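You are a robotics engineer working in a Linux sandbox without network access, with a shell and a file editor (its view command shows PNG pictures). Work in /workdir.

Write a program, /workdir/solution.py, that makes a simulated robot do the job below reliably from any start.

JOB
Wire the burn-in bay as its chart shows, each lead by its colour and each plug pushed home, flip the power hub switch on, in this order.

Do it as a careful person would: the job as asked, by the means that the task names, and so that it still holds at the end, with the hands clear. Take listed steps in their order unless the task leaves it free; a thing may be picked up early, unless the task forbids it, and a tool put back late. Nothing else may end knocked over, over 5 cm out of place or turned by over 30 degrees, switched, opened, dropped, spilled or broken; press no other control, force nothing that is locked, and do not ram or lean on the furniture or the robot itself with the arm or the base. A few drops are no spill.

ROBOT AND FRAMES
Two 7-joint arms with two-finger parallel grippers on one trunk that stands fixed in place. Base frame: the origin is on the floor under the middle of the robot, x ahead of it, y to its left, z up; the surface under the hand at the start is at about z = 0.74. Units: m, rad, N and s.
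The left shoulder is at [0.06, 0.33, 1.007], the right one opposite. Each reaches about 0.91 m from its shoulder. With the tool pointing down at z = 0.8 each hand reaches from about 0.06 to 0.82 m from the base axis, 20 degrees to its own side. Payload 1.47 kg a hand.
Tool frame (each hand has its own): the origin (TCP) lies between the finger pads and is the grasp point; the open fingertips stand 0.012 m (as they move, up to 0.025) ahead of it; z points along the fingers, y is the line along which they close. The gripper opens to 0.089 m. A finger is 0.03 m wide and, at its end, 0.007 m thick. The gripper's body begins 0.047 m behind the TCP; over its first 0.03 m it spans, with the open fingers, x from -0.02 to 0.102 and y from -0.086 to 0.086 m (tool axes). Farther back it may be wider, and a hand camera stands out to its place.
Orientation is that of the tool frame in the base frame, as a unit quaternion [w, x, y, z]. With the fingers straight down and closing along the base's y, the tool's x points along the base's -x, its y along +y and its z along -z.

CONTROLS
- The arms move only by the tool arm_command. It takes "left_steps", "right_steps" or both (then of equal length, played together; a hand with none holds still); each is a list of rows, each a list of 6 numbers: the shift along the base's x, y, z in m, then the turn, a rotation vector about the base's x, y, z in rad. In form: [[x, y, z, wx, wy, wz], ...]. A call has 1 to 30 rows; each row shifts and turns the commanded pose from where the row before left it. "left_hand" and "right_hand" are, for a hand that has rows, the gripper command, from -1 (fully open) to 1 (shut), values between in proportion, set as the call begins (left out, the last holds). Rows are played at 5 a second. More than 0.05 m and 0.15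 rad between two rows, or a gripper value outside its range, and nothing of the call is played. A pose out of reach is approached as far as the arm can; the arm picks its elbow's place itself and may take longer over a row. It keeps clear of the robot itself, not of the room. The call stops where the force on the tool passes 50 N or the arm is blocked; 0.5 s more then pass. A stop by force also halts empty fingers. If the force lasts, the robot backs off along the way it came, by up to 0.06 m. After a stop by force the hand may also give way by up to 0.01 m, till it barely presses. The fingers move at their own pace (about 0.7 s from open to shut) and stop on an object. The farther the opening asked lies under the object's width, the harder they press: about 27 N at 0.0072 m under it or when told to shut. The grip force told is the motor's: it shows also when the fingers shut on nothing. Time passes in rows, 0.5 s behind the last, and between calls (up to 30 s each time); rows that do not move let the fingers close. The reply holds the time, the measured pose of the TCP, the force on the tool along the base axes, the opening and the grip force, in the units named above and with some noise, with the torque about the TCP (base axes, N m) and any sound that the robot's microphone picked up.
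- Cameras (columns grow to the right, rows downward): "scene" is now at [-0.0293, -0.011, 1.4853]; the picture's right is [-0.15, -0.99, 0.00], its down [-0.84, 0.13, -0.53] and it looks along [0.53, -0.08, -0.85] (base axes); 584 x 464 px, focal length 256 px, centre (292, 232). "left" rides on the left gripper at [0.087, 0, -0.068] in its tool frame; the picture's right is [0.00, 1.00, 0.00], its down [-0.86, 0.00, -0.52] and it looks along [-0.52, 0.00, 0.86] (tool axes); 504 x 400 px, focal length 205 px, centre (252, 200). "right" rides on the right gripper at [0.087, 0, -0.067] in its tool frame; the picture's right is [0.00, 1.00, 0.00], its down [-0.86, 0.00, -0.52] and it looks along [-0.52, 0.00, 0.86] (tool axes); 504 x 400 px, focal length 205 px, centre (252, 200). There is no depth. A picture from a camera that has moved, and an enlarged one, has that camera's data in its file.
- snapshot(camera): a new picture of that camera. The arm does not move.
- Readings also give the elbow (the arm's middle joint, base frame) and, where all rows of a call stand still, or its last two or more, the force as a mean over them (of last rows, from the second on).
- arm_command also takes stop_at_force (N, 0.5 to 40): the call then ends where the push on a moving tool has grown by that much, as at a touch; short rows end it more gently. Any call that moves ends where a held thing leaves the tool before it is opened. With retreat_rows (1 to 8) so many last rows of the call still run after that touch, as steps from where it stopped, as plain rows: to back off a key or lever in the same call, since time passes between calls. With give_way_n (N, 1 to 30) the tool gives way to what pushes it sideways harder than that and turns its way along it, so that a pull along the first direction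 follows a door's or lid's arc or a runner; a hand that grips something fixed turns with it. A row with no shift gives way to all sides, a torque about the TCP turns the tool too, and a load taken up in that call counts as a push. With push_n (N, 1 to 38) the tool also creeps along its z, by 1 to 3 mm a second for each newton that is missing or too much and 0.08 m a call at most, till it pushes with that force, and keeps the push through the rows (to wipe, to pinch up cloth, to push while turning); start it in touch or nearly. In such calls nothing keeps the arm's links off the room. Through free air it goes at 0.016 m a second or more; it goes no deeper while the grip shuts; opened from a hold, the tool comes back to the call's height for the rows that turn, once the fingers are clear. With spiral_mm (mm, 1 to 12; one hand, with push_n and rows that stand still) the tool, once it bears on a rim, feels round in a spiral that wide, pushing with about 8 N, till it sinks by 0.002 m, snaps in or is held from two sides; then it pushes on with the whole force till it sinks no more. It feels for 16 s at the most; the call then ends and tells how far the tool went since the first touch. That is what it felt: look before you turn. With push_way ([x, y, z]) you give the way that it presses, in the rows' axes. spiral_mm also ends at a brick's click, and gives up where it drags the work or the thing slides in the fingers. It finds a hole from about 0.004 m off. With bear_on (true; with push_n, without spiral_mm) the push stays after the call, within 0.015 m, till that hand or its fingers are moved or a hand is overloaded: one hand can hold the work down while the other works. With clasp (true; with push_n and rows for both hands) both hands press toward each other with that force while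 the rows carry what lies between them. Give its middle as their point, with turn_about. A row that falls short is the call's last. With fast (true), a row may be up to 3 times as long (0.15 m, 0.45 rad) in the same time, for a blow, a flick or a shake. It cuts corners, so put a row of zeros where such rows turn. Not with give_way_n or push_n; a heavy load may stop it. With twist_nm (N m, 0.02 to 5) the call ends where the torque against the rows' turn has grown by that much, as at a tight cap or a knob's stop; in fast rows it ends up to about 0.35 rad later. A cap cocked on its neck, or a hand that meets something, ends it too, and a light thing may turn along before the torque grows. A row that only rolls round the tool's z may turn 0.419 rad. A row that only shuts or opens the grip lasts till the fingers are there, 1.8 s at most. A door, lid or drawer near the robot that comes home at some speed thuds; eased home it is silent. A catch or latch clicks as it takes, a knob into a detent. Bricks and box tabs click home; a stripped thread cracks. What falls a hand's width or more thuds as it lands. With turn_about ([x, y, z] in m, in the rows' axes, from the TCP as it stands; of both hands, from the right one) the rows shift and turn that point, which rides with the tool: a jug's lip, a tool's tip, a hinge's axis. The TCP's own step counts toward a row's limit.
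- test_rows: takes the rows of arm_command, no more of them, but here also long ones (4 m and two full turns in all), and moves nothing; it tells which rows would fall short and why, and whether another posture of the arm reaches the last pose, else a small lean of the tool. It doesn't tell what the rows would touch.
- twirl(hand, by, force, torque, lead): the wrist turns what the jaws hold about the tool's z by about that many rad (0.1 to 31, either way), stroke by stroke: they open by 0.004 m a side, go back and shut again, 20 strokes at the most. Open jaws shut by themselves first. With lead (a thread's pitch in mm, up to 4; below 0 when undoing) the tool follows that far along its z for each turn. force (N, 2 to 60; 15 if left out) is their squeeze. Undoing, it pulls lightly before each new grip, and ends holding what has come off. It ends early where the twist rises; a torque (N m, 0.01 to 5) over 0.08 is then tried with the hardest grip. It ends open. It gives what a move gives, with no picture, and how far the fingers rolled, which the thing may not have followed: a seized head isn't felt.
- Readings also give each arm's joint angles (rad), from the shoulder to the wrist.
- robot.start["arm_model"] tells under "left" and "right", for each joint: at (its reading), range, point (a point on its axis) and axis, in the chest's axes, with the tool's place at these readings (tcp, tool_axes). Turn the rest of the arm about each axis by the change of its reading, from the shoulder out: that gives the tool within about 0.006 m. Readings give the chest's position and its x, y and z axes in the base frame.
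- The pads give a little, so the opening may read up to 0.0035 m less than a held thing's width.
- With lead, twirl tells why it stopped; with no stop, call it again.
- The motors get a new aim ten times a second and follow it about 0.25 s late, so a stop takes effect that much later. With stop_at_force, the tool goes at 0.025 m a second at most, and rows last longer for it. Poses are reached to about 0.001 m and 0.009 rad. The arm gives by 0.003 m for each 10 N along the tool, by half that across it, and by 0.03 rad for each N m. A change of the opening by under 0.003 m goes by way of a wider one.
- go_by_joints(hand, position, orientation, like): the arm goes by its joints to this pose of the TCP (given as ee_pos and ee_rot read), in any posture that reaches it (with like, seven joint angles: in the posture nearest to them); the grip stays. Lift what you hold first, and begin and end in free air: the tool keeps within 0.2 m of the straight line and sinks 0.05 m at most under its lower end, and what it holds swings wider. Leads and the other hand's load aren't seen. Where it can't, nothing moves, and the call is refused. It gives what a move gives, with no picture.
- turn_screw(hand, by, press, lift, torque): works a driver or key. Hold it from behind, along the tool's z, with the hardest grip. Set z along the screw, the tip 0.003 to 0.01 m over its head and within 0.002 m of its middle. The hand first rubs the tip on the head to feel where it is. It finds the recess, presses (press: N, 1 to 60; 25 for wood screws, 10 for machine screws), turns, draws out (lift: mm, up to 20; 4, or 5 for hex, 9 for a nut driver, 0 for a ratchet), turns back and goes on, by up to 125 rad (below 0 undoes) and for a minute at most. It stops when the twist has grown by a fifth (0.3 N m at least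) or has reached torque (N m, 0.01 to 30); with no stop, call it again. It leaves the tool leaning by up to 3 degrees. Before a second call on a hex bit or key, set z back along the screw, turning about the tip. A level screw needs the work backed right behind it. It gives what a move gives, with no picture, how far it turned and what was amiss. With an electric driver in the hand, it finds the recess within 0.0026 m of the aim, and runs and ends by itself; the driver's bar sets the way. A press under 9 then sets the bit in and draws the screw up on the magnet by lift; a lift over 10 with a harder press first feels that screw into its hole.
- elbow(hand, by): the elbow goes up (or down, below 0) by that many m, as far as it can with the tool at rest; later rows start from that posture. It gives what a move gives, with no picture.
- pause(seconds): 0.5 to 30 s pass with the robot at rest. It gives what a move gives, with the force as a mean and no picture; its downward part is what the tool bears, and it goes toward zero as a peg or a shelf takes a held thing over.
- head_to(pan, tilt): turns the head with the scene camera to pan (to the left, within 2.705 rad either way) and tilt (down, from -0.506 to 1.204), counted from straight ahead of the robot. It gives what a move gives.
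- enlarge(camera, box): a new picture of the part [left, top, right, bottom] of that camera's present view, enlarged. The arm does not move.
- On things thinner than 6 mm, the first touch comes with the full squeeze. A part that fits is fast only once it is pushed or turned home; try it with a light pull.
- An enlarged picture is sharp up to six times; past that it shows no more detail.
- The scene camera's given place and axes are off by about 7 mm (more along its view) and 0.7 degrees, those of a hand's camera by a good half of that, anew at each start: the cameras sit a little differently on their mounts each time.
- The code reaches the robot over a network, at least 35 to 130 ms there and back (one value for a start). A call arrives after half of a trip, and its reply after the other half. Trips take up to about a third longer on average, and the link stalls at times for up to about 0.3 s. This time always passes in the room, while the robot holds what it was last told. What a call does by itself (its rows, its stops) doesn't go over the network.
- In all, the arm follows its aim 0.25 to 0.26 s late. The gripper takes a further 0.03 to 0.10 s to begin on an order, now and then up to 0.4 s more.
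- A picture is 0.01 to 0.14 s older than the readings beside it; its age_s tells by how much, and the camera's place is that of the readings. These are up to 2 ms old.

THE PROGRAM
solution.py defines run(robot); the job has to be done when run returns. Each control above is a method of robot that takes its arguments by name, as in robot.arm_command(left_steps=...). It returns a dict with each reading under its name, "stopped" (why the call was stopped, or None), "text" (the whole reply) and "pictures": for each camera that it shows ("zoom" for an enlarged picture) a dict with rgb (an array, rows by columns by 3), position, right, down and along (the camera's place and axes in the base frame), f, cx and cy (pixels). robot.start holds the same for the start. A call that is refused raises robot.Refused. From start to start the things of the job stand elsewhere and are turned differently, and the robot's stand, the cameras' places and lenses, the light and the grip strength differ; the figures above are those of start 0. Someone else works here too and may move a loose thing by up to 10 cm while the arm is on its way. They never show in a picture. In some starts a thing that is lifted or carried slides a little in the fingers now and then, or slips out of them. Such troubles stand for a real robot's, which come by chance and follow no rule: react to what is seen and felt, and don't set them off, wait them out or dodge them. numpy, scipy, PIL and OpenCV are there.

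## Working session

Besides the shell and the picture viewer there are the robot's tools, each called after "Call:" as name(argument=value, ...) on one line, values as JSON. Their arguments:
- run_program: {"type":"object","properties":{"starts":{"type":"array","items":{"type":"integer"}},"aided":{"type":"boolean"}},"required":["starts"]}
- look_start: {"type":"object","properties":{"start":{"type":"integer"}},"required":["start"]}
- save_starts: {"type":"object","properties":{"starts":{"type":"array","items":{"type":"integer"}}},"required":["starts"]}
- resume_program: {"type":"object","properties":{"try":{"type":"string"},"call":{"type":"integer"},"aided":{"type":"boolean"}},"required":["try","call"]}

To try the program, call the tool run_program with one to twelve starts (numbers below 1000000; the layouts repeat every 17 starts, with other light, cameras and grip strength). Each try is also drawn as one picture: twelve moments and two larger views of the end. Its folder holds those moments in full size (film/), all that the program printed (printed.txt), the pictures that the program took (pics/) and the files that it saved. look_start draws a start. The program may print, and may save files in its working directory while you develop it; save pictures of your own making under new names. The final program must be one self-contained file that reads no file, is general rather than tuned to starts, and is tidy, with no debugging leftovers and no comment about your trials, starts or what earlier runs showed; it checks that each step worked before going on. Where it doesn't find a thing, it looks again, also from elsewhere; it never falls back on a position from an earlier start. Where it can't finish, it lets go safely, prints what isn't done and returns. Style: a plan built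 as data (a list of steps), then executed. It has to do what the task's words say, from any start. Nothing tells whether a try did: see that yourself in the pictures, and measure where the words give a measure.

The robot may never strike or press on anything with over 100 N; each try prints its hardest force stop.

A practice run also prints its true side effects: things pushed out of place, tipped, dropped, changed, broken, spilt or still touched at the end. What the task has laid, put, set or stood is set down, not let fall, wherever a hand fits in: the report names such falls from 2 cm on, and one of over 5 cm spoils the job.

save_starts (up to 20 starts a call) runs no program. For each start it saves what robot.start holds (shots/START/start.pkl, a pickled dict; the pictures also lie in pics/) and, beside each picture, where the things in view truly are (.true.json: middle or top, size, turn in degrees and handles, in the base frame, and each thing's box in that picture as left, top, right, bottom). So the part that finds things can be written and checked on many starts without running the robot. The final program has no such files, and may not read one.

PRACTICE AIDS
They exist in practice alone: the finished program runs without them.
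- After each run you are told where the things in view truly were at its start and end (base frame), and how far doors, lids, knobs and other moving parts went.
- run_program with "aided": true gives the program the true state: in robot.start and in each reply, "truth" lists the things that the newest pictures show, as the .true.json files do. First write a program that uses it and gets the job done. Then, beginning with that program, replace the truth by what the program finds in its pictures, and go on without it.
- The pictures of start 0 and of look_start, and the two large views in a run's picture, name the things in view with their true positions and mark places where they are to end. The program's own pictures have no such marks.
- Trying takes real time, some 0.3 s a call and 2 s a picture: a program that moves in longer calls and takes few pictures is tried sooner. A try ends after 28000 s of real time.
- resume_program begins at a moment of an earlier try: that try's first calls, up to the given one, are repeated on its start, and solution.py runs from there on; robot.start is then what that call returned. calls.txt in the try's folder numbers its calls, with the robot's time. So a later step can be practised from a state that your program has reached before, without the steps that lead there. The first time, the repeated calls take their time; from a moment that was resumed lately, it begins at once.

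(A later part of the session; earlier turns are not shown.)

```bash
cd /workdir && cat dev/src/b_bay.py dev/src/c_see.py
```

```text
# ---------------------------------------------------------------------------------- colour

def is_warm(colour):
    """Whether wood and lamplight come near this lead's hue."""
    return HUES[colour] < 60


class Colours:
    """Hue, chroma and saturation of a picture, balanced on its greys."""

    def __init__(self, picture, distance=0.8):
        self.glow = np.ones((2 * int(GLOW_REACH * picture.f / distance) + 3,) * 2)
        image = cv2.GaussianBlur(picture.rgb.astype(np.float32), (0, 0), 0.7)
        pixels = image[::4, ::4].reshape(-1, 3)
        top = pixels.max(1)
        greys = pixels[(top - pixels.min(1) < 0.3 * top) & (top > 50) & (top < 250)]
        if len(greys) > 200:
            image = image / np.median(greys / greys.mean(1, keepdims=True), 0)
        self.hue, self.saturation, self.value = cv2.split(cv2.cvtColor(image, cv2.COLOR_RGB2HSV))
        self.chroma = self.saturation * self.value

    def hue_distance(self, hue):
        return np.abs((self.hue - hue + 180) % 360 - 180)

    def blue(self):
        return (self.hue_distance(BLUE_HUE) < 18) & (self.saturation > 0.5) & (self.chroma > 25)

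    def belongs(self, colour):
        """How surely each pixel's hue is that of this lead rather than of anything else."""
        others = [hue for name, hue in HUES.items() if name != colour] + [BLUE_HUE]
        own = self.hue_distance(HUES[colour])
        rival = np.min([self.hue_distance(hue) for hue in others], 0)
        return ramp(rival - own, -3, 3) * ramp(own, 32, 22)

    def lead(self, colour):
        """How surely each pixel shows a lead: plain, in deep shade or under a sheen; not its glow."""
        gain = 1.0 if is_warm(colour) else 1.4
        belongs = self.belongs(colour)
        vivid = ramp(gain * self.saturation, 0.2, 0.36) * ramp(gain * self.chroma, 10, 24)
        strongest = cv2.dilate(self.chroma * vivid * belongs, self.glow)
        strength = self.chroma / (strongest + 1)
        plain = vivid * np.maximum(ramp(strength, 0.24, 0.4), ramp(self.saturation, 0.8, 0.92))
        sheen = ramp(strength, 0.45, 0.6) * ramp(gain * strongest, 28, 36) * ramp(self.saturation, 0.1, 0.16)
        return belongs * np.maximum(plain, sheen)


def blobs(mask, least):
    """The pixel coordinates of each connected part of a mask, the largest first."""
    count, labels, stats, _ = cv2.connectedComponentsWithStats(mask.astype(np.uint8))
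    order = sorted(range(1, count), key=lambda i: -stats[i, cv2.CC_STAT_AREA])
    return [np.argwhere(labels == i)[:, ::-1] for i in order if stats[i, cv2.CC_STAT_AREA] >= least]


# --------------------------------------------------------------------------------- the bay

def plane_grid(frame, along_u, along_v, columns, rows):
    """A grid of points around a frame's origin, for looking at a plane square on."""
    u, v = np.meshgrid(columns, rows)
    return frame.out(u[..., None] * np.array(along_u) + v[..., None] * np.array(along_v))


def socket_place(socket):
    return np.array([0.0, socket.along, 0.0])


def socket_outline(kind, scale):
    """Each pixel's distance from a socket's outline, and its offsets from the middle."""
    u, v = np.meshgrid(*[np.arange(-int(r / scale), int(r / scale) + 1) for r in (0.0105, 0.008)])
    a, b = SOCKET_HALF_SIZE[kind]
    if kind == "power":
        return np.hypot(u, v) * scale - a, u, v
    return np.maximum(np.abs(u) * scale - a, np.abs(v) * scale - b), u, v


def socket_scores(face, kind, scale):
    """The share of each patch's contrast that a socket's mouth and rim explain."""
    distance = socket_outline(kind, scale)[0]
    basis = np.stack([np.ones(distance.size), np.tanh(distance / 0.0007).ravel(),
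                      np.exp(-(distance / 0.0008) ** 2).ravel()], 1)
    patterns = np.linalg.qr(basis)[0].T.reshape(3, *distance.shape).astype(np.float32)
    mean = cv2.blur(face, distance.shape[::-1])
    variance = np.maximum(cv2.blur(face * face, distance.shape[::-1]) - mean * mean, 0)
    explained = sum(cv2.filter2D(face, -1, pattern) ** 2 for pattern in patterns[1:])
    return explained / distance.size / (variance + 4.0)


def front_view(picture, bay, middle, half_width, half_height, scale):
    """A grey picture of the devices' front plane and the points in space that it shows."""
    steps = [np.arange(-int(h / scale), int(h / scale) + 1) * scale for h in (half_width, half_height)]
    points = plane_grid(Frame(bay.out(middle), bay.axes), [0, -1, 0], [0, 0, -1], *steps)
    return picture.sample(points).astype(np.float32).mean(2), points


def match_socket_row(picture, bay, depths, sideways, upward):
    """Searches for the whole row of sockets; returns the bay as this picture shows it."""
    scale, middle, best = 0.0006, 0.11, (0.0, bay)
    reach = int(sideways / scale)
    for depth in depths:
        face, points = front_view(picture, bay, [depth, middle, 0], 0.3 + sideways, upward, scale)
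        scores = {kind: ndimage.maximum_filter(socket_scores(face, kind, scale), 3) ** 2
                  for kind in SOCKET_HALF_SIZE}
        for slope in (-0.024, -0.012, 0.0, 0.012, 0.024):
            total = 0.0
            for socket in SOCKETS:
                column = face.shape[1] // 2 + int(round((middle - socket.along) / scale))
                window = scores[socket.kind][:, column - reach:column + reach + 1]
                total = total + np.roll(window, int(round(slope * (socket.along - middle) / scale)), 0)
            row, column = np.unravel_index(np.argmax(total), total.shape)
            if total[row, column] > best[0]:
                origin = points[row, face.shape[1] // 2 - reach + column] - middle * bay.axes[:, 1]
                axes = bay.axes @ turn(roll=slope)
                origin = origin + middle * (bay.axes[:, 1] - axes[:, 1])
                best = (total[row, column], Frame(origin, axes))
    return best


def find_sockets(picture, bay, slack):
    """The pixel of each socket that is plainly seen near its expected place."""
    scale, found = 0.00025, []
    for socket in SOCKETS:
        face, points = front_view(picture, bay, socket_place(socket), 0.012 + slack, 0.01 + slack, scale)
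        if not picture.shows(points[::len(points) - 1, ::points.shape[1] - 1], -6).all():
            continue
        scores = socket_scores(face, socket.kind, scale)[40:-40, 48:-48]
        row, column = np.unravel_index(np.argmax(scores), scores.shape)
        if scores[row, column] < 0.6:
            continue
        distance, u, v = socket_outline(socket.kind, scale)
        u, v, face = u[distance < 0.0018], v[distance < 0.0018], cv2.GaussianBlur(face, (0, 0), 1.0)

        def lopsidedness(x):
            return (ndimage.map_coordinates(face, [x[1] + v, x[0] + u], order=1)
                    - ndimage.map_coordinates(face, [x[1] - v, x[0] - u], order=1) - x[2] * u - x[3] * v)

        x = least_squares(lopsidedness, [column + 48.0, row + 40.0, 0, 0], diff_step=1e-3).x
        place = points[0, 0] + x[0] * (points[0, 1] - points[0, 0]) + x[1] * (points[1, 0] - points[0, 0])
        found.append((socket_place(socket), picture.project(place)))
    return found


def bay_guesses(picture):
    """Rough frames of the bay, from every blue thing of the network switch's size."""
    level = BENCH_GUESS + SOCKET_HEIGHT
    for pixels in blobs(cv2.morphologyEx(picture_blue(picture), cv2.MORPH_CLOSE, np.ones((3, 3))), 150):
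        points = picture.on_level(pixels, level)[:, :2]
        corners = cv2.boxPoints(cv2.minAreaRect(points.astype(np.float32)))
        sides = [corners[1] - corners[0], corners[2] - corners[1]]
        side = max(sides, key=lambda s: abs(s[1]))
        if 0.8 < np.linalg.norm(side) / BLUE_BOX["width"] < 1.3:
            axes = turn(np.arctan(-side[0] / side[1]))
            local = points @ axes[:2, :2]
            front = np.percentile(local[:, 0], 1) + 0.016
            yield Frame(axes @ [front, np.median(local[:, 1]) - BLUE_BOX["along"], level], axes)


def picture_blue(picture):
    return Colours(picture).blue().astype(np.uint8)


def adjust(sightings, bay, errors, bench):
    """Fits the bay's place and the cameras' mount errors to the sighted sockets.

    The bench is given as its height and that height's spread.
    """
    cameras = sorted(errors)
    spread = np.array([0.006] * 3 + [0.012] * 3)

    def unpack(x):
        return Frame(x[:3], turn(x[3])), dict(zip(cameras, x[4:].reshape(-1, 6)))

    def misses(x):
        frame, fitted = unpack(x)
        for picture, found in sightings:
            places, pixels = map(np.array, zip(*found))
            view = picture.corrected(fitted[picture.camera])
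            distance = np.linalg.norm(frame.out(places) - view.frame.origin, axis=1, keepdims=True)
            yield (view.project(frame.out(places)) - pixels) * distance / view.f

    def misfit(x):
        weights = [1e3 if picture.camera == "scene" else 5e3 for picture, _ in sightings]
        return np.concatenate([m.ravel() * w for m, w in zip(misses(x), weights)]
                              + [(x[4:].reshape(-1, 6) / spread).ravel() * 0.5,
                                 [(x[2] - SOCKET_HEIGHT - bench[0]) / bench[1]]])

    start = np.r_[bay.origin, bay.yaw, np.concatenate([errors[name] for name in cameras])]
    rough = least_squares(misfit, start, x_scale=0.01).x
    x = least_squares(misfit, rough, x_scale=0.01, loss="soft_l1").x
    return (*unpack(x), [np.median(np.linalg.norm(m, axis=1)) for m in misses(x)])


# ------------------------------------------------------------------------------- the chart

def panel_corners(pixels):
    """The lower left and lower right corner of a filled quadrilateral, and its height."""
    hull = cv2.convexHull(pixels.astype(np.float32))
    corners = cv2.approxPolyDP(hull, 0.04 * cv2.arcLength(hull, True), True)[:, 0]
    if len(corners) != 4:
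        return None
    corners = corners[np.argsort(corners[:, 1])]
    left, right = sorted(corners[2:], key=lambda corner: corner[0])
    return left, right, corners[2:].mean(0) - corners[:2].mean(0)


def assign_crossings(crossings):
    """Matches the places where lines leave the drawn devices to the sockets above them.

    Places are in widths of the blue panel from its middle; the drawing is to scale.
    """
    places = np.array([place for place, _ in crossings])
    drawn = np.array([BLUE_BOX["along"] - socket.along for socket in SOCKETS]) / CHART_PANEL_WIDTH
    fits = []
    for choice in combinations(range(len(SOCKETS)), len(crossings)):
        x, t = np.r_[drawn[list(choice)], -0.5, 0.5], np.r_[places, -0.5, 0.5]
        terms = np.stack([x, np.ones_like(x), x * t], 1)
        fits.append((np.abs(terms @ np.linalg.lstsq(terms, t, rcond=None)[0] - t).max(), choice))
    miss, choice = min(fits)
    wiring = {}
    for index, (_, colour) in zip(choice, crossings):
        wiring.setdefault(colour, []).append(SOCKETS[index])
    if miss < 0.06 and all(a.kind == b.kind for a, b in wiring.values()):
        return tuple((colour, tuple(wiring[colour])) for colour in HUES if colour in wiring)
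    return None


def read_chart(picture):
    """Reads (colour, its two sockets) for each lead from the chart's drawing, or None."""
    colours = Colours(picture)
    lines = {colour: colours.lead(colour) for colour in HUES}
    for pixels in blobs(colours.blue(), 600)[:4]:
        panel = panel_corners(pixels)
        if panel is None:
            continue
        left, right, down = panel
        places, votes = np.arange(-2.4, 3.0, 0.004), []
        for below, slope in product((0.08, 0.12, 0.16), (-0.02, 0.0, 0.02)):
            scan = ((left + right) / 2 + np.outer(places, right - left)
                    + np.outer(below + slope * places, down))
            crossings = []
            for colour, line in lines.items():
                labels, count = ndimage.label(ndimage.map_coordinates(line, scan.T[::-1], order=1) > 0.5)
                runs = [places[labels == i + 1] for i in range(count)]
                crossings += [(run.mean(), colour) for run in runs if 0.02 < np.ptp(run) < 0.15]
            if sorted(colour for _, colour in crossings) == sorted(2 * list(HUES)):
                votes.append(assign_crossings(sorted(crossings)))
        votes = Counter(vote for vote in votes if vote).most_common(1)
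        if votes and votes[0][1] >= 3:
            return votes[0][0]
    return None


# ----------------------------------------------------------------------- a plug's outline

def ring(x, half_width, half_height, rounding):
    """Points around a cross-section with rounded corners."""
    angles = np.arange(16) * np.pi / 8 + np.pi / 16
    y = np.sign(np.cos(angles)) * (half_width - rounding) + 1.015 * rounding * np.cos(angles)
    z = np.sign(np.sin(angles)) * (half_height - rounding) + 1.015 * rounding * np.sin(angles)
    return np.stack([np.full(16, x), y, z], 1)


def plug_parts(shape):
    """The corner points of a plug's body, boot and metal tip, each a convex solid."""
    a, b, c, d = shape.width / 2, shape.height / 2, shape.tip_width / 2, shape.tip_height / 2
    if shape.round:
        body = [ring(x, r, r, r) for x, r in ((0, a - 0.0005), (-0.0005, a), (0.002 - BODY, a),
                                              (-BODY, a - 0.002))]
    else:
        body = [ring(x, a - e, b - e, 0.0012 - e)
                for x, e in ((0, 0.0008), (-0.0008, 0), (0.0008 - BODY, 0), (-BODY, 0.0008))]
    boot = [ring(x, r, r, r) for x, r in ((-BODY, 0.0035), (-BODY - BOOT, 0.0024))]
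    tip = [ring(x, c, d, d if shape.round else 0.0002) for x in (0, shape.tip - 0.002)]
    return [np.concatenate(part) for part in (body, boot, tip)]


def outside_by(pixels, corners):
    """How far each pixel lies outside the convex hull of some corners (below 0: inside)."""
    hull = corners[cv2.convexHull(corners.astype(np.float32), returnPoints=False)[:, 0]]
    edges = np.roll(hull, -1, 0) - hull
    normals = edges[:, ::-1] * [1, -1] / (np.linalg.norm(edges, axis=1, keepdims=True) + 1e-9)
    return (pixels @ normals.T - np.sum(hull * normals, 1)).max(1)


def coverage(colours, colour, deep_shade):
    """How much of each pixel shows a lead's colour, whatever the shading."""
    chroma = colours.chroma * colours.belongs(colour)
    nearby = cv2.dilate(cv2.blur(chroma, (3, 3)), np.ones((5, 5)))
    lit = ramp(chroma / (nearby + 1), 0.2, 0.8) * cv2.dilate(colours.lead(colour), np.ones((3, 3)))
    drift, chroma = (28, colours.chroma * (colours.chroma <= DIM_CHROMA)) if is_warm(colour) else (50, colours.chroma)
    shaded = (ramp(colours.hue_distance(HUES[colour]), drift + 7, drift) * ramp(colours.saturation, 0.85, 0.93)
              * ramp(chroma, 10, 16))
    return np.maximum(lit, shaded * deep_shade)


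def fit_plug(picture, colour, shape, guess, spreads, fingers=()):
    """Fits the outline of a plug's body to its colour in a picture, from coarse to fine.

    The spreads (x, y, z, yaw, pitch) tell how far it may be from the guessed frame. Returns
    the frame and the share of the outline that the colour fills. Left out are the fingers'
    boxes, other leads, the boot, and the metal tip, which mirrors the colour.
    """
    distance = picture.frame.into(guess.origin)[2]
    parts, colours, per_metre = plug_parts(shape), Colours(picture, distance), picture.f / distance
    cover = coverage(colours, colour, deep_shade=bool(fingers))
    spreads, pivot = np.r_[spreads, 0.15], np.array([-GRIP_BACK, 0, 0])
    foreign = np.max([colours.lead(other) for other in HUES if other != colour], 0) * (colours.chroma > DIM_CHROMA)
    usable = 1 - cv2.dilate(cv2.morphologyEx(foreign, cv2.MORPH_OPEN, np.ones((5, 5))), np.ones((3, 3)))
    for corners in fingers:
        picture.blank(usable, corners)
    tip_in_front = guess.into(picture.frame.origin)[0] > 0

    def frame_at(x):
        axes = turn(x[3], x[4])
        return guess @ Frame(x[:3] + pivot - axes @ pivot, axes)

    def outside(x, pixels, part):
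        return outside_by(pixels, picture.project(frame_at(x).out(part * [1, 1 + x[5], 1]))) / per_metre

    x = np.zeros(6)
    for softness in (0.002, 0.001, 0.0005, 0.0003):
        blur = max(0.3, 0.4 * softness * per_metre)
        corners = picture.project(frame_at(x).out(parts[0]))
        margin, stride = 4 * softness * per_metre + 3, max(1, int(blur * 1.5))
        low = np.clip(corners.min(0) - margin, 0, picture.size).astype(int)
        high = np.clip(corners.max(0) + margin, 0, picture.size).astype(int)
        pixels = np.mgrid[low[0]:high[0]:stride, low[1]:high[1]:stride].reshape(2, -1).T
        body, boot, tip = [outside(x, pixels, part) for part in parts]
        pixels = pixels[(body < 3 * softness + 1 / per_metre) & (boot > 0.0003)
                        & ((tip > 0.0003) | ~tip_in_front) & (usable[pixels[:, 1], pixels[:, 0]] > 0.5)]
        if len(pixels) < 30:
            return guess, 0.0
        values = cv2.GaussianBlur(cover, (0, 0), blur)[pixels[:, 1], pixels[:, 0]]

        def misfit(scaled):
            edge = outside(scaled * spreads, pixels, parts[0]) / np.hypot(0.5 * softness, 1 / per_metre)
            return np.r_[(0.5 - 0.5 * np.tanh(edge) - values) * 40 / np.sqrt(len(pixels)), scaled]

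        x = least_squares(misfit, x / spreads + 1e-2, diff_step=1e-3, max_nfev=12, ftol=1e-4).x * spreads
    inside = outside(x, pixels, parts[0]) < -softness
    plain = inside.sum() * stride ** 2 > 0.15 * BODY * shape.width * per_metre ** 2 and x[5] > -0.2
    return frame_at(x), values[inside].mean() if plain else 0.0


# ------------------------------------------------------------------- the leads on the bench

def box_corners(x, y, z):
    return np.array(list(product(x, y, z)), float)


def seated_solid(socket):
    return (-BODY - BOOT, 0.0), (socket.along - 0.011, socket.along + 0.011), (-0.008, 0.008)


@lru_cache(maxsize=None)
def plug_pattern(yaw):
    """Weights, at 1 mm a cell, for a plug seen from above: body filled, tip bare, cable behind."""
    u, v = np.meshgrid(np.arange(-32, 33), np.arange(-32, 33))
    x, y = u * np.cos(yaw) + v * np.sin(yaw), np.abs(v * np.cos(yaw) - u * np.sin(yaw))
    zones = [((np.abs(x) < 13) & (y < 5.5), 1.0), ((x > 17) & (x < 25) & (y < 5), -0.5),
             ((x < -16) & (x > -30) & (y < 1.6), 0.25), ((np.abs(x) < 13) & (y > 10) & (y < 13), -0.15),
             ((x < -18) & (x > -26) & (y > 5) & (y < 8), -0.2)]
    return sum(zone * weight / zone.sum() for zone, weight in zones).astype(np.float32)


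class BenchMap:
    """What one picture shows of the leads, as seen from straight above at 1 mm a cell."""

    CELL, MARGIN = 0.001, 0.02

    def __init__(self, picture, bay, seated):
        self.picture, self.bay = picture, bay
        self.level = bay.origin[2] - SOCKET_HEIGHT
        corner = [BENCH_X[0] - self.MARGIN, BENCH_Y[0] - self.MARGIN, 0.005 - SOCKET_HEIGHT]
        self.frame = Frame(bay.out(corner), bay.axes)
        steps = [np.arange(0, high - low + 2 * self.MARGIN, self.CELL) for low, high in (BENCH_X, BENCH_Y)]
        points = plane_grid(self.frame, [1, 0, 0], [0, 1, 0], *steps)
        colours = Colours(picture, 1.1 * (picture.frame.origin[2] - self.level))
        open_bench = np.ones(picture.rgb.shape[:2], np.float32)
        for solid in DEVICES + [seated_solid(socket) for socket in seated]:
            picture.blank(open_bench, bay.out(box_corners(*solid)))
        bench_value = np.median(colours.value[(colours.saturation < 0.25) & (colours.value > 40)])
        not_wood = open_bench * ramp(cv2.dilate(colours.value, np.ones((3, 3))) / bench_value, 0.5, 0.62)
        picture.blank(not_wood, bay.out(box_corners(*BOARD)))
        self.masks = {colour: picture.sample(points, colours.lead(colour)
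                                             * (not_wood if is_warm(colour) else open_bench))
                      for colour in HUES}
        self.any = np.max(list(self.masks.values()), 0)
        solid = ((self.any > 0.8) & (picture.sample(points, colours.saturation) > 0.7)).astype(np.float32)
        self.bulk = cv2.morphologyEx(solid, cv2.MORPH_OPEN, cv2.getStructuringElement(cv2.MORPH_ELLIPSE, (9, 9)))

    def values(self, layer, points):
        cells = self.frame.into(points)[..., :2] / self.CELL
        return ndimage.map_coordinates(layer, [cells[..., 1], cells[..., 0]], order=1)

    def area(self, layer, frame, xs, ys):
        """The area of a layer within a rectangle of some frame, in square mm."""
        points = plane_grid(frame, [1, 0, 0], [0, 1, 0], np.arange(*xs, self.CELL), np.arange(*ys, self.CELL))
        return float(self.values(layer, points).sum())

    def under_fingers(self, layer, grip, width, opening):
        """The area of a layer on which the fingers would land when taking a thing this wide."""
        inner, outer = max(opening / 2 - 0.001, width / 2 + 0.002), opening / 2 + FINGER_THICKNESS + 0.001
        return sum(self.area(layer, grip, (-FINGER_WIDTH / 2 - 0.002, FINGER_WIDTH / 2 + 0.002), ys)
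                   for ys in ((inner, outer), (-outer, -inner)))

    def others(self, colour):
        return np.max([mask for name, mask in self.masks.items() if name != colour], 0)

    def crossing(self, others, colour, shape, plug, length):
        """How far behind its tip these other leads last lie over a plug or this much of its cable."""
        points = np.r_[plug.out(np.outer(np.arange(shape.tip / 2, -BODY - BOOT, -TRACE_STEP), [1, 0, 0])),
                       self.trace(colour, plug)[:int(length / TRACE_STEP)]]
        points = np.linspace(points[:-1], points[1:], 4, endpoint=False, axis=1).reshape(-1, 3)
        bare = self.values(cv2.dilate(self.masks[colour], np.ones((2, 2))), points) < 0.3
        hits = [np.flatnonzero(bare & (self.values(self.masks[other], points) > 0.7)) for other in others]
        return max([hit[-1] * TRACE_STEP / 4 for hit in hits if len(hit) >= 2], default=0.0)

    def plugs(self, colour, shape):
        """The score and the frame of what may be loose plugs of one colour, the plainest first."""
        mask = self.masks[colour]
        bridged = cv2.morphologyEx(mask, cv2.MORPH_CLOSE, np.ones((9, 9))) * cv2.dilate(self.others(colour), np.ones((3, 3)))
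        mask = np.maximum(mask, bridged)
        candidates = []
        for cells in blobs(cv2.blur(mask, (11, 11)) > 0.62, 25):
            candidates += self.best_plugs(mask, cells)
        found = []
        for score, cell, yaw in sorted(candidates, key=lambda candidate: -candidate[0]):
            axes = self.frame.axes @ turn(yaw)
            middle = self.frame.out(np.r_[cell * self.CELL, shape.height / 2 - 0.005])
            offsets = [np.abs(other.into(middle)[:2] + [BODY / 2, 0]) for _, other in found]
            if score > PLUG_SCORE and all(dx > 0.03 or dy > 0.009 for dx, dy in offsets):
                found.append((score, Frame(middle + axes[:, 0] * BODY / 2, axes)))
        return found

    @staticmethod
    def best_plugs(mask, cells):
        """The score, cell and yaw of the best matches of a plug around some cells."""
        low = cells.min(0) - 4
        high = cells.max(0) + 5
        patch = np.pad(mask, 40)[low[1] + 8:high[1] + 72, low[0] + 8:high[0] + 72]
        yaws = np.arange(72) * np.pi / 36
        scores = [cv2.matchTemplate(patch, plug_pattern(yaw), cv2.TM_CCORR) for yaw in yaws]
        best, which = np.max(scores, 0), np.argmax(scores, 0)
        peaks = np.argwhere(best == ndimage.maximum_filter(best, 7))
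        return [(best[row, column], low + [column, row], yaws[which[row, column]]) for row, column in peaks]

    def trace(self, colour, plug):
        """Follows a cable from its plug's boot; returns points on it, a step apart."""
        boot, yaw = self.picture.project(plug.out([-BODY - BOOT, 0, 0])), plug.yaw + np.pi
        point = self.picture.on_level(boot, self.frame.origin[2]) - [0, 0, 0.005 - CABLE / 2]
        layer = cv2.GaussianBlur(np.maximum(self.masks[colour], 0.4 * self.any), (0, 0), 1.2)
        bends, reach = np.linspace(-0.7, 0.7, 29), np.arange(0.003, 0.0131, 0.002)
        points, lost = [], 0
        while len(points) < 200 and lost < 5:
            ways = np.array([heading(yaw + bend) for bend in bends])
            support = self.values(layer, point + ways[:, None] * reach[:, None]).mean(1)
            best = np.argmax(support - 0.25 * bends ** 2)
            yaw, point = yaw + bends[best], point + TRACE_STEP * ways[best]
            lost = 0 if self.values(self.any, point[None])[0] > 0.3 else lost + 1
            points.append(point)
        return np.array(points[:len(points) - lost]).reshape(-1, 3)
```

```bash
cd /workdir && sed -n 1,380p dev/src/d_job.py
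```

```text
# --------------------------------------------------------------------------------- the job

HEAD_POSES = ((-0.15, 0.95), (0.25, 0.9), (-0.5, 0.9), (0.0, 0.65), (0.7, 0.8), (-0.9, 0.8))
# Views of the sockets for a hand camera: the hand's yaw and forward tilt, the view's heading.
CALIBRATION_VIEWS = ((2.5, 0.2, -0.45), (1.2, 0.45, -0.2), (-1.2, 0.45, 0.2), (-2.5, 0.2, 0.45))
CALIBRATION_SPOT = {"left": 0.2, "right": 0.03}

# Heights over the bench: of the TCP, and of the fingertips as they close.
TRAVEL_HEIGHT, LOOK_HEIGHT, CARRY_HEIGHT, GRIP_HEIGHT = 0.19, 0.12, 0.070, FINGER_REACH + 0.0015
AT_PLUG, AT_CABLE, OVER_CABLE = 0.0015, 0.0005, CABLE + 0.0003
# Near the devices the hand may lean away from them by these angles.
PLUG_LEANS, CABLE_LEANS = np.radians([0, 5, 10]), np.radians([0, 5])
STAND_OFF = 0.11  # a carried plug is turned and lined up this far from the sockets
SNAG_FORCE = 5.0  # less than it takes to pull a seated plug out
TRIES = 16

LIFTING_LENGTH = 0.15  # a plug on a longer piece of cable is dragged, not lifted

# A hold on a cable: the length and the points from the plug to there, its frame, the arm, and
# whether the plug is to be lifted by it.
Pinch = namedtuple("Pinch", "length points frame arm lifted")


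def shifted(frame, forward, left=0.0):
    return frame @ Frame([forward, left, 0], np.eye(3))


@lru_cache(maxsize=None)
def gripper_points(opening):
    """Points on the outside of the fingers and under the gripper's body, in the hand's frame."""
    heights, outward, half_width = FINGER_OUTLINE.T
    fingers = [(share * np.interp(z, heights, half_width), side * (opening / 2 + np.interp(z, heights, outward)), z)
               for z in np.linspace(heights[0], heights[-1], 46) for share in (-1, 0, 1) for side in (-1, 1)]
    return np.r_[fingers, box_corners(np.linspace(-0.03, 0.102, 11), np.linspace(-0.07, 0.07, 11), [0.047])]


def dragged(points, goal):
    """Where the first link of a chain of points ends up when its last point is drawn to a goal."""
    links, chain = np.linalg.norm(np.diff(points, axis=0), axis=1), points.copy()
    for chain[-1] in np.linspace(points[-1], goal, 8):
        for index in reversed(range(len(links))):
            link = chain[index] - chain[index + 1]
            chain[index] = chain[index + 1] + link * min(1.0, links[index] / (np.linalg.norm(link) + 1e-9))
    return facing(chain[0], chain[0] - chain[1])


class Job:
    """What is known of the bay, and the steps that wire it."""

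    def __init__(self, robot):
        self.rig = Rig(robot)
        self.arms = list(self.rig.arms.values())
        self.bay, self.bench, self.sightings, self.wiring = None, (BENCH_GUESS, 0.01), [], {}
        self.head_pose, self.seated, self.setbacks, self.lifts, self.draws = HEAD_POSES[0], {}, [], 0, 0

    @property
    def level(self):
        return self.bay.origin[2] - SOCKET_HEIGHT

    def over(self, place, height):
        return np.array([place[0], place[1], self.level + height])

    def home(self, socket):
        """The frame of a plug that is home in a socket."""
        return self.bay @ Frame(socket_place(socket), np.eye(3))

    def on_bench(self, place):
        x, y, _ = self.bay.into(place)
        return x > BENCH_X[0] and BENCH_Y[0] < y < BENCH_Y[1]

    def clear_hands(self):
        for arm in self.arms:
            if self.bay:
                arm.rise(self.level + TRAVEL_HEIGHT)
            arm.park()

    def aim_head(self, pose):
        self.rig.call("head_to", pan=pose[0], tilt=pose[1])
        return self.rig.snapshot("scene")

    def hover(self, arm, place, yaw, opening):
        """Brings the upright hand to rest over a place."""
        for other in self.arms:
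            if other is not arm:
                other.park()
        arm.rise(self.level + TRAVEL_HEIGHT)
        if not (arm.travel(self.over(place, TRAVEL_HEIGHT), [yaw, 0, 0], [self.over(place, GRIP_HEIGHT)])
                and arm.move(self.over(place, LOOK_HEIGHT), gap=opening, rest=3)):
            raise Trouble("the hand did not get there")

    def survey(self):
        self.clear_hands()
        corners = self.bay.out(box_corners((0.0, -0.38), (0.47, -0.32), [-SOCKET_HEIGHT]))
        return BenchMap(self.rig.close_up("scene", corners), self.bay, self.seated)

    def look_down(self, arm, frame, xs, ys):
        picture = self.rig.close_up(arm.side, frame.out(box_corners(xs, ys, [0])))
        return BenchMap(picture, self.bay, self.seated)

    # ------------------------------------------------------------------ finding one's way

    def sight(self, picture, bay, depth_range):
        """Adds the sockets that a picture shows to the calibration. False if too few fit."""
        depths = np.arange(-depth_range, depth_range + 0.001, 0.006)
        found = find_sockets(picture, match_socket_row(picture, bay, depths, 0.03, 0.04)[1], 0.003)
        if len(found) < (9 if picture.camera == "scene" else 4):
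            return False
        bay, errors, misses = adjust(self.sightings + [(picture, found)], bay, self.rig.errors, self.bench)
        if max(misses) > 0.0012:
            return False
        self.sightings.append((picture, found))
        self.bay, self.rig.errors = bay, errors
        return True

    def find_bay(self):
        self.clear_hands()
        for pose in HEAD_POSES:
            for guess in bay_guesses(self.aim_head(pose)):
                row = self.rig.close_up("scene", guess.out([[0, 0.44, 0], [0, -0.22, 0]]))
                if self.sight(row, guess, 0.0):
                    self.head_pose = pose
                    return
        raise Trouble("no row of sockets is in sight")

    def read_wiring(self):
        poses = [self.head_pose] + list(HEAD_POSES)
        for pose in poses:
            view = self.aim_head(pose)
            for pixels in blobs(picture_blue(view), 60):
                middle = view.on_level(pixels.mean(0), self.level + 0.18)
                if self.bay.into(middle)[0] > 0.05:
                    around = middle + self.bay.axes[:, 1] * [[0.25], [-0.27]]
                    self.wiring = dict(read_chart(self.rig.close_up("scene", around)) or ())
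                    if self.wiring:
                        self.aim_head(self.head_pose)
                        return
        raise Trouble("the chart cannot be read")

    def calibrate(self, side):
        """Finds how a hand's camera sits, from views of the sockets with the hand turned."""
        arm, good = self.rig.arms[side], set()
        arm.move(gap=0.0)
        for (along, distance), view in product(((0.0, 0.23), (-0.06, 0.26), (0.05, 0.21)), CALIBRATION_VIEWS):
            yaw, tilt, look = view
            target = self.bay.out([0, CALIBRATION_SPOT[side] + along, 0])
            ahead = (self.bay.yaw + arm.bearing(target)) / 2
            axes = turn(ahead, -tilt) @ turn(yaw)
            place = target - turn(ahead + look, 0.85)[:, 0] * distance - axes @ self.rig.mounts[side].origin
            place[2] = max(place[2], self.level + 0.15)
            if view not in good and arm.travel(place, angles_of(axes)) and arm.move(rest=3):
                picture = self.rig.close_up(side, target + self.bay.axes[:, 1] * [[0.15], [-0.15]])
                if self.sight(picture, self.bay, 0.012 if good else 0.036):
                    good.add(view)
        self.clear_hands()
        if len(good) < 3:
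            raise Trouble(f"the {side} camera does not see the sockets")

    def feel_bench(self):
        """Touches a bare spot of the bench, which fixes its height and that of the sockets."""
        arm, bench = self.rig.arms["left"], self.survey()
        spots = [shifted(self.bay, x, y) for x, y in product((-0.12, -0.18, -0.24, -0.3), np.arange(0.1, 0.42, 0.03))]
        for spot in sorted(spots, key=lambda spot: bench.area(bench.any, spot, (-0.04, 0.04), (-0.03, 0.03)))[:6]:
            if arm.reaches(spot.origin, spot.yaw):
                self.hover(arm, spot.origin, spot.yaw, 0.012)
                arm.move(self.over(spot.origin, FINGER_REACH + 0.016))
                touched = not arm.move(self.over(spot.origin, FINGER_REACH - 0.006), step=0.001, stop_at_force=3)
                level = arm.hand.origin[2] - FINGER_REACH
                trace("level", touched, level, self.level, arm.read("wrist_force"))
                arm.rise(self.level + LOOK_HEIGHT)
                if touched and abs(level - self.level) < 0.003:
                    self.bench = (level, 0.0001)
                    self.bay, self.rig.errors, _ = adjust(self.sightings, self.bay, self.rig.errors, self.bench)
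                    return
        raise Trouble("the bench is not where the cameras see it")

    # ---------------------------------------------------------------------- choosing a plug

    def fits(self, hand, opening):
        """Whether the hand keeps clear of everything fixed."""
        x, y, z = self.bay.into(hand.out(gripper_points(opening))).T
        solids = [*DEVICES, BOARD, KNOB, SIDE_WALL, *map(seated_solid, self.seated)]
        return not any(np.any((x > xs[0] - 0.002) & (x < xs[1] + 0.002) & (y > ys[0] - 0.002)
                              & (y < ys[1] + 0.002) & (z < zs[1] + 0.001)) for xs, ys, zs in solids)

    def stance(self, grip, opening, height=AT_PLUG, leans=PLUG_LEANS):
        """The most upright frame of the hand that has its fingertips at a grip; None if none fits."""
        for lean in leans:
            axes = turn(grip.yaw, 0, -np.copysign(lean, np.sin(grip.yaw - self.bay.yaw)))
            tips = self.over(grip.origin, max(height, (opening / 2 + FINGER_THICKNESS) * np.sin(lean)))
            hand = Frame(tips + FINGER_REACH * axes[:, 2], axes)
            if self.fits(hand, opening):
                return hand
        return None

    def can_fetch(self, arm, plug, socket, opening):
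        grip = shifted(plug, -GRIP_BACK)
        return (self.on_bench(grip.origin) and arm.reaches(grip.origin, grip.yaw)
                and self.stance(grip, opening) is not None
                and arm.reaches(shifted(self.home(socket), -GRIP_BACK).origin, self.bay.yaw))

    def setbacks_at(self, place):
        return sum(np.linalg.norm((place - other)[:2]) < 0.015 for other in self.setbacks)

    def overhanging(self, bench, colour):
        """For a cable that runs from its socket off the bench: its plug, as if it lay straight on."""
        for socket in self.anchors(colour):
            points = bench.trace(colour, self.home(socket))
            if len(points) > 10 and not self.on_bench(points[-1] + 0.5 * (points[-1] - points[-6])):
                hidden = self.cable_length(colour) - TRACE_STEP * len(points) + BOOT + BODY
                yield PLUG_SCORE + 0.1, shifted(facing(points[-1], points[-1] - points[-6]), max(hidden, 0.05))

    def find_plugs(self, colour, shape):
        """Surveys the bench with the head camera, else with a hand camera from several places."""
        bench = self.survey()
        posts = [(arm, self.bay.out([x, y, 0])) for x in (-0.16, -0.3)
                 for arm, ys in zip(self.arms, ((0.36, 0.18), (0.0, -0.16))) for y in ys]
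        while True:
            plugs = sorted([*bench.plugs(colour, shape), *self.overhanging(bench, colour)], key=lambda found: -found[0])
            plugs = [found for found in plugs if self.setbacks_at(found[1].origin) < 6]
            if plugs or not posts:
                return bench, plugs
            arm, place = posts.pop(0)
            self.clear_hands()
            if arm.travel(self.over(place, TRAVEL_HEIGHT), [arm.bearing(place) + 2.6 * arm.sign, 0, 0]):
                arm.move(gap=MAX_GAP, rest=3)
                bench = BenchMap(self.rig.snapshot(arm.side), self.bay, self.seated)

    def forward_pull(self, plug, socket):
        """How far a plug goes its own way to a socket; that much, its twin is dragged along."""
        return plug.into(self.home(socket).origin)[0]

    def choose(self, bench, colour, plugs, sockets, shape):
        """The handiest of the likely plugs, the socket for it and the arm."""
        likeliest = [plug for _, plug in plugs[:len(sockets)]]
        wired = set(self.seated.values()) - {colour}
        pinned = [plug for plug in likeliest if bench.crossing(wired, colour, shape, plug, 0.12)]

        def cost(choice):
            (score, plug), socket, arm = choice
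            twins = [other for other in likeliest if other is not plug]
            on_left = sum(plug.into(twin.origin)[1] for twin in twins) < 0
            crossed = on_left != (socket.along == max(s.along for s in sockets))
            grip = shifted(plug, -GRIP_BACK)
            return (3.0 * (not self.can_fetch(arm, plug, socket, shape.width + 0.006)) + 1.0 * (plug in pinned)
                    + 3.5 * (plug not in likeliest) - 5 * min(score, 1.1) + self.setbacks_at(plug.origin)
                    + 0.4 * crossed + 12 * len(twins) * (self.forward_pull(plug, socket)
                                                         - min(self.forward_pull(plug, s) for s in sockets))
                    + bench.under_fingers(bench.any, grip, shape.width + 0.008, shape.width + 0.012) / 400
                    + np.linalg.norm(self.home(socket).origin - arm.shoulder))

        (_, plug), socket, arm = min(product(plugs, sockets, self.arms), key=cost)
        return plug, socket, arm

    def look_closely(self, arm, colour, shape, plug):
        """Measures a plug from over it, following it if it has been moved."""
        for _ in range(3):
            self.hover(arm, plug.out([-GRIP_BACK, 0, 0]), plug.yaw, shape.width + 0.012)
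            bench = self.look_down(arm, plug, (-0.11, 0.05), (-0.06, 0.06))
            likely = [seen for score, seen in bench.plugs(colour, shape) if score > 0.95]
            for seen in sorted(likely, key=lambda seen: np.linalg.norm(seen.origin - plug.origin)):
                seen, filled = fit_plug(bench.picture, colour, shape, seen, (0.004, 0.004, 0.0005, 0.15, 0.01))
                if filled > 0.85:
                    break
            else:
                self.setbacks += [plug.origin] * 2
                raise Trouble("no plug lies where one seemed to")
            settled = np.linalg.norm(seen.origin - plug.origin) < 0.02 and abs(wrap(seen.yaw - plug.yaw)) < 0.5
            plug = seen
            if settled or not arm.reaches(plug.origin, plug.yaw):
                break
        return bench, plug

    def plan_grip(self, bench, shape, plug):
        """The hand's frame and opening for taking a plug, with the least under the fingers; or None."""
        grip, options = shifted(plug, -GRIP_BACK), []
        for opening in shape.width + np.array([0.011, 0.006]):
            landed_on, squeezed = (bench.under_fingers(bench.any, grip, shape.width, gap)
                                   for gap in (opening, shape.width))
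            hand = self.stance(grip, opening, OVER_CABLE if landed_on + squeezed > 10 else AT_PLUG)
            if hand and bench.under_fingers(bench.bulk, grip, shape.width, opening) < 30:
                options.append((landed_on - 1000 * opening + 100 * abs(angles_of(hand.axes)[2]), hand, opening))
        return min(options, key=lambda option: option[0])[1:] if options else None

    # ---------------------------------------------------------------------- handling a plug

    def land(self, arm, hand, opening):
        """Comes straight down to a frame of the hand, with the fingers open."""
        angles = angles_of(hand.axes)
        angles[0] = arm.angles[0] + wrap(angles[0] - arm.angles[0])
        arm.move(self.over(hand.origin, LOOK_HEIGHT - 0.03), angles, gap=opening, rest=1)
        arm.spare_wall([(hand.origin, angles)])
        if arm.move(hand.origin + [0, 0, 0.008], step=0.006, stop_at_force=6):
            arm.move(hand.origin, step=0.002, stop_at_force=5)
        on_cable = self.over(hand.origin, max(hand.origin[2] - self.level, FINGER_REACH + OVER_CABLE))
        if arm.hand.origin[2] > on_cable[2] + 0.001 and not arm.move(on_cable, step=0.001, rest=1, stop_at_force=5):
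            raise Trouble("the fingers came down on something")

    def lift_off(self, arm):
        """Takes the open fingers up, and shakes off a cable that hangs on them."""
        for _ in range(3):
            start = arm.place
            if arm.rise(self.level + LOOK_HEIGHT, step=0.01, stop_at_force=SNAG_FORCE - 1):
                return
            arm.move(start, step=0.01, stop_at_force=SNAG_FORCE)
            arm.move(gap=arm.gap + 0.008, rest=3)

    def put_down(self, arm):
        """Lowers whatever the fingers hold onto the bench, and opens them too wide for a bent cable to stick."""
        if not arm.parked and arm.read("finger_force") > 8:
            if arm.gap > 0.001 and arm.place[2] > self.level + GRIP_HEIGHT:
                arm.move(self.over(arm.place, GRIP_HEIGHT), step=0.004, stop_at_force=4)
            arm.move(gap=arm.gap + 0.008, rest=3)
            arm.shift([0, 0, 0.012], step=0.006, stop_at_force=SNAG_FORCE)
            arm.move(gap=next((gap for gap in (0.05, 0.035, 0.025) if self.fits(arm.hand, gap)), None), rest=4)
        self.lift_off(arm)

    def in_fingers(self, arm, colour, shape, guess, spreads):
        """Measures a plug that lies between the fingers; where it is hard to see, the guess stands."""
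        if abs(arm.gap - shape.width) > 0.0017:
            raise Trouble("the plug is not between the fingers")
        picture = self.rig.close_up(arm.side, guess.out(box_corners((-0.04, 0.02), (-0.02, 0.02), [0])))
        fingers = [arm.hand.out(box_corners((-FINGER_WIDTH / 2, FINGER_WIDTH / 2),
                                            (side * (arm.gap / 2 - 0.0007), side * 0.03), (-FINGER_REACH, 0.01)))
                   for side in (-1, 1)]
        seen, filled = fit_plug(picture, colour, shape, guess, spreads, fingers)
        change = guess.inverse() @ seen
        trace("hold", change.origin * 1000, np.degrees(angles_of(change.axes)), filled)
        return seen if filled > 0.75 else guess

    def grasp(self, arm, shape, plug, hand, opening):
        """Closes the fingers on a plug; returns its frame in the hand."""
        self.land(arm, hand, opening)
        arm.move(gap=0.0, rest=4)
        if arm.gap > shape.width + 0.0017 and arm.place[2] < self.level + FINGER_REACH + CABLE:
            arm.move(gap=opening + 0.006, rest=2)
            arm.move(self.over(arm.place, FINGER_REACH + OVER_CABLE), rest=1)
            arm.move(gap=0.0, rest=4)
        held = Frame(arm.hand.into(plug.origin) * [1, 0, 1], np.eye(3))
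        trace("grasped", arm.gap, held.origin * 1000)
        if abs(arm.gap - shape.width) > 0.0017:
            raise Trouble("the fingers do not hold the plug squarely")
        return held

    def carry(self, arm, socket, height):
        """Takes the held plug low over the bench to a place in front of its socket; returns the way back."""
        lifted, square = self.over(arm.place, CARRY_HEIGHT), np.array([self.bay.yaw, 0, 0])
        out = self.bay.out(np.minimum(self.bay.into(lifted), [-STAND_OFF, np.inf, np.inf]))
        ready, home = self.bay.out([[-STAND_OFF, socket.along, height], [-GRIP_BACK, socket.along, height]])
        route = [(lifted, arm.angles), (out, arm.angles), ((out + ready) / 2, (arm.angles + square) / 2),
                 (ready, square)]
        onward = [(home, square), (self.over(home, TRAVEL_HEIGHT), square)]
        if not arm.follow(route, onward, step=0.01, stop_at_force=SNAG_FORCE):
            raise Trouble("the plug was held back or lost on the way")
        arm.move(rest=2)
        return route[:0:-1]

    def bring_down(self, arm, route):
        """Takes what the fingers hold along a route, at whose end it is going to be put down."""
        place, angles = route[-1]
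        onward = [(self.over(place, height), angles) for height in (GRIP_HEIGHT, TRAVEL_HEIGHT)]
        arm.follow(route, onward, step=0.01, stop_at_force=SNAG_FORCE)

    def snaps_in(self, arm, spiral):
        """Pushes the held plug toward the devices, feeling round for its socket."""
        heard = len(self.rig.sounds)
        arm.move(rest=4, push_n=18, push_way=floats(self.bay.axes[:, 0]), spiral_mm=spiral)
        return any("snap" in sound for sound in self.rig.sounds[heard:])

    def insert(self, arm, shape, held, socket):
        """Feels the held plug into its socket and pushes. Whether it snapped in."""
        way = self.bay.axes[:, 0]
        for spiral, pitch in ((4, 0.0), (8, -angles_of(held.axes)[1])):
            angles = [self.bay.yaw, pitch, 0]
            home = self.bay.out([shape.tip, socket.along, 0]) - turn(*angles) @ held.out([shape.tip, 0, 0])
            if not arm.move(home - way * (shape.tip + 0.006), angles, step=0.01, rest=1, stop_at_force=8):
                arm.shift(-way * 0.003)
            arm.move(home + way * 0.005, step=0.002, stop_at_force=6)
            trace("touch", (arm.hand.origin - home) * 1000, arm.read("elbow"))
```

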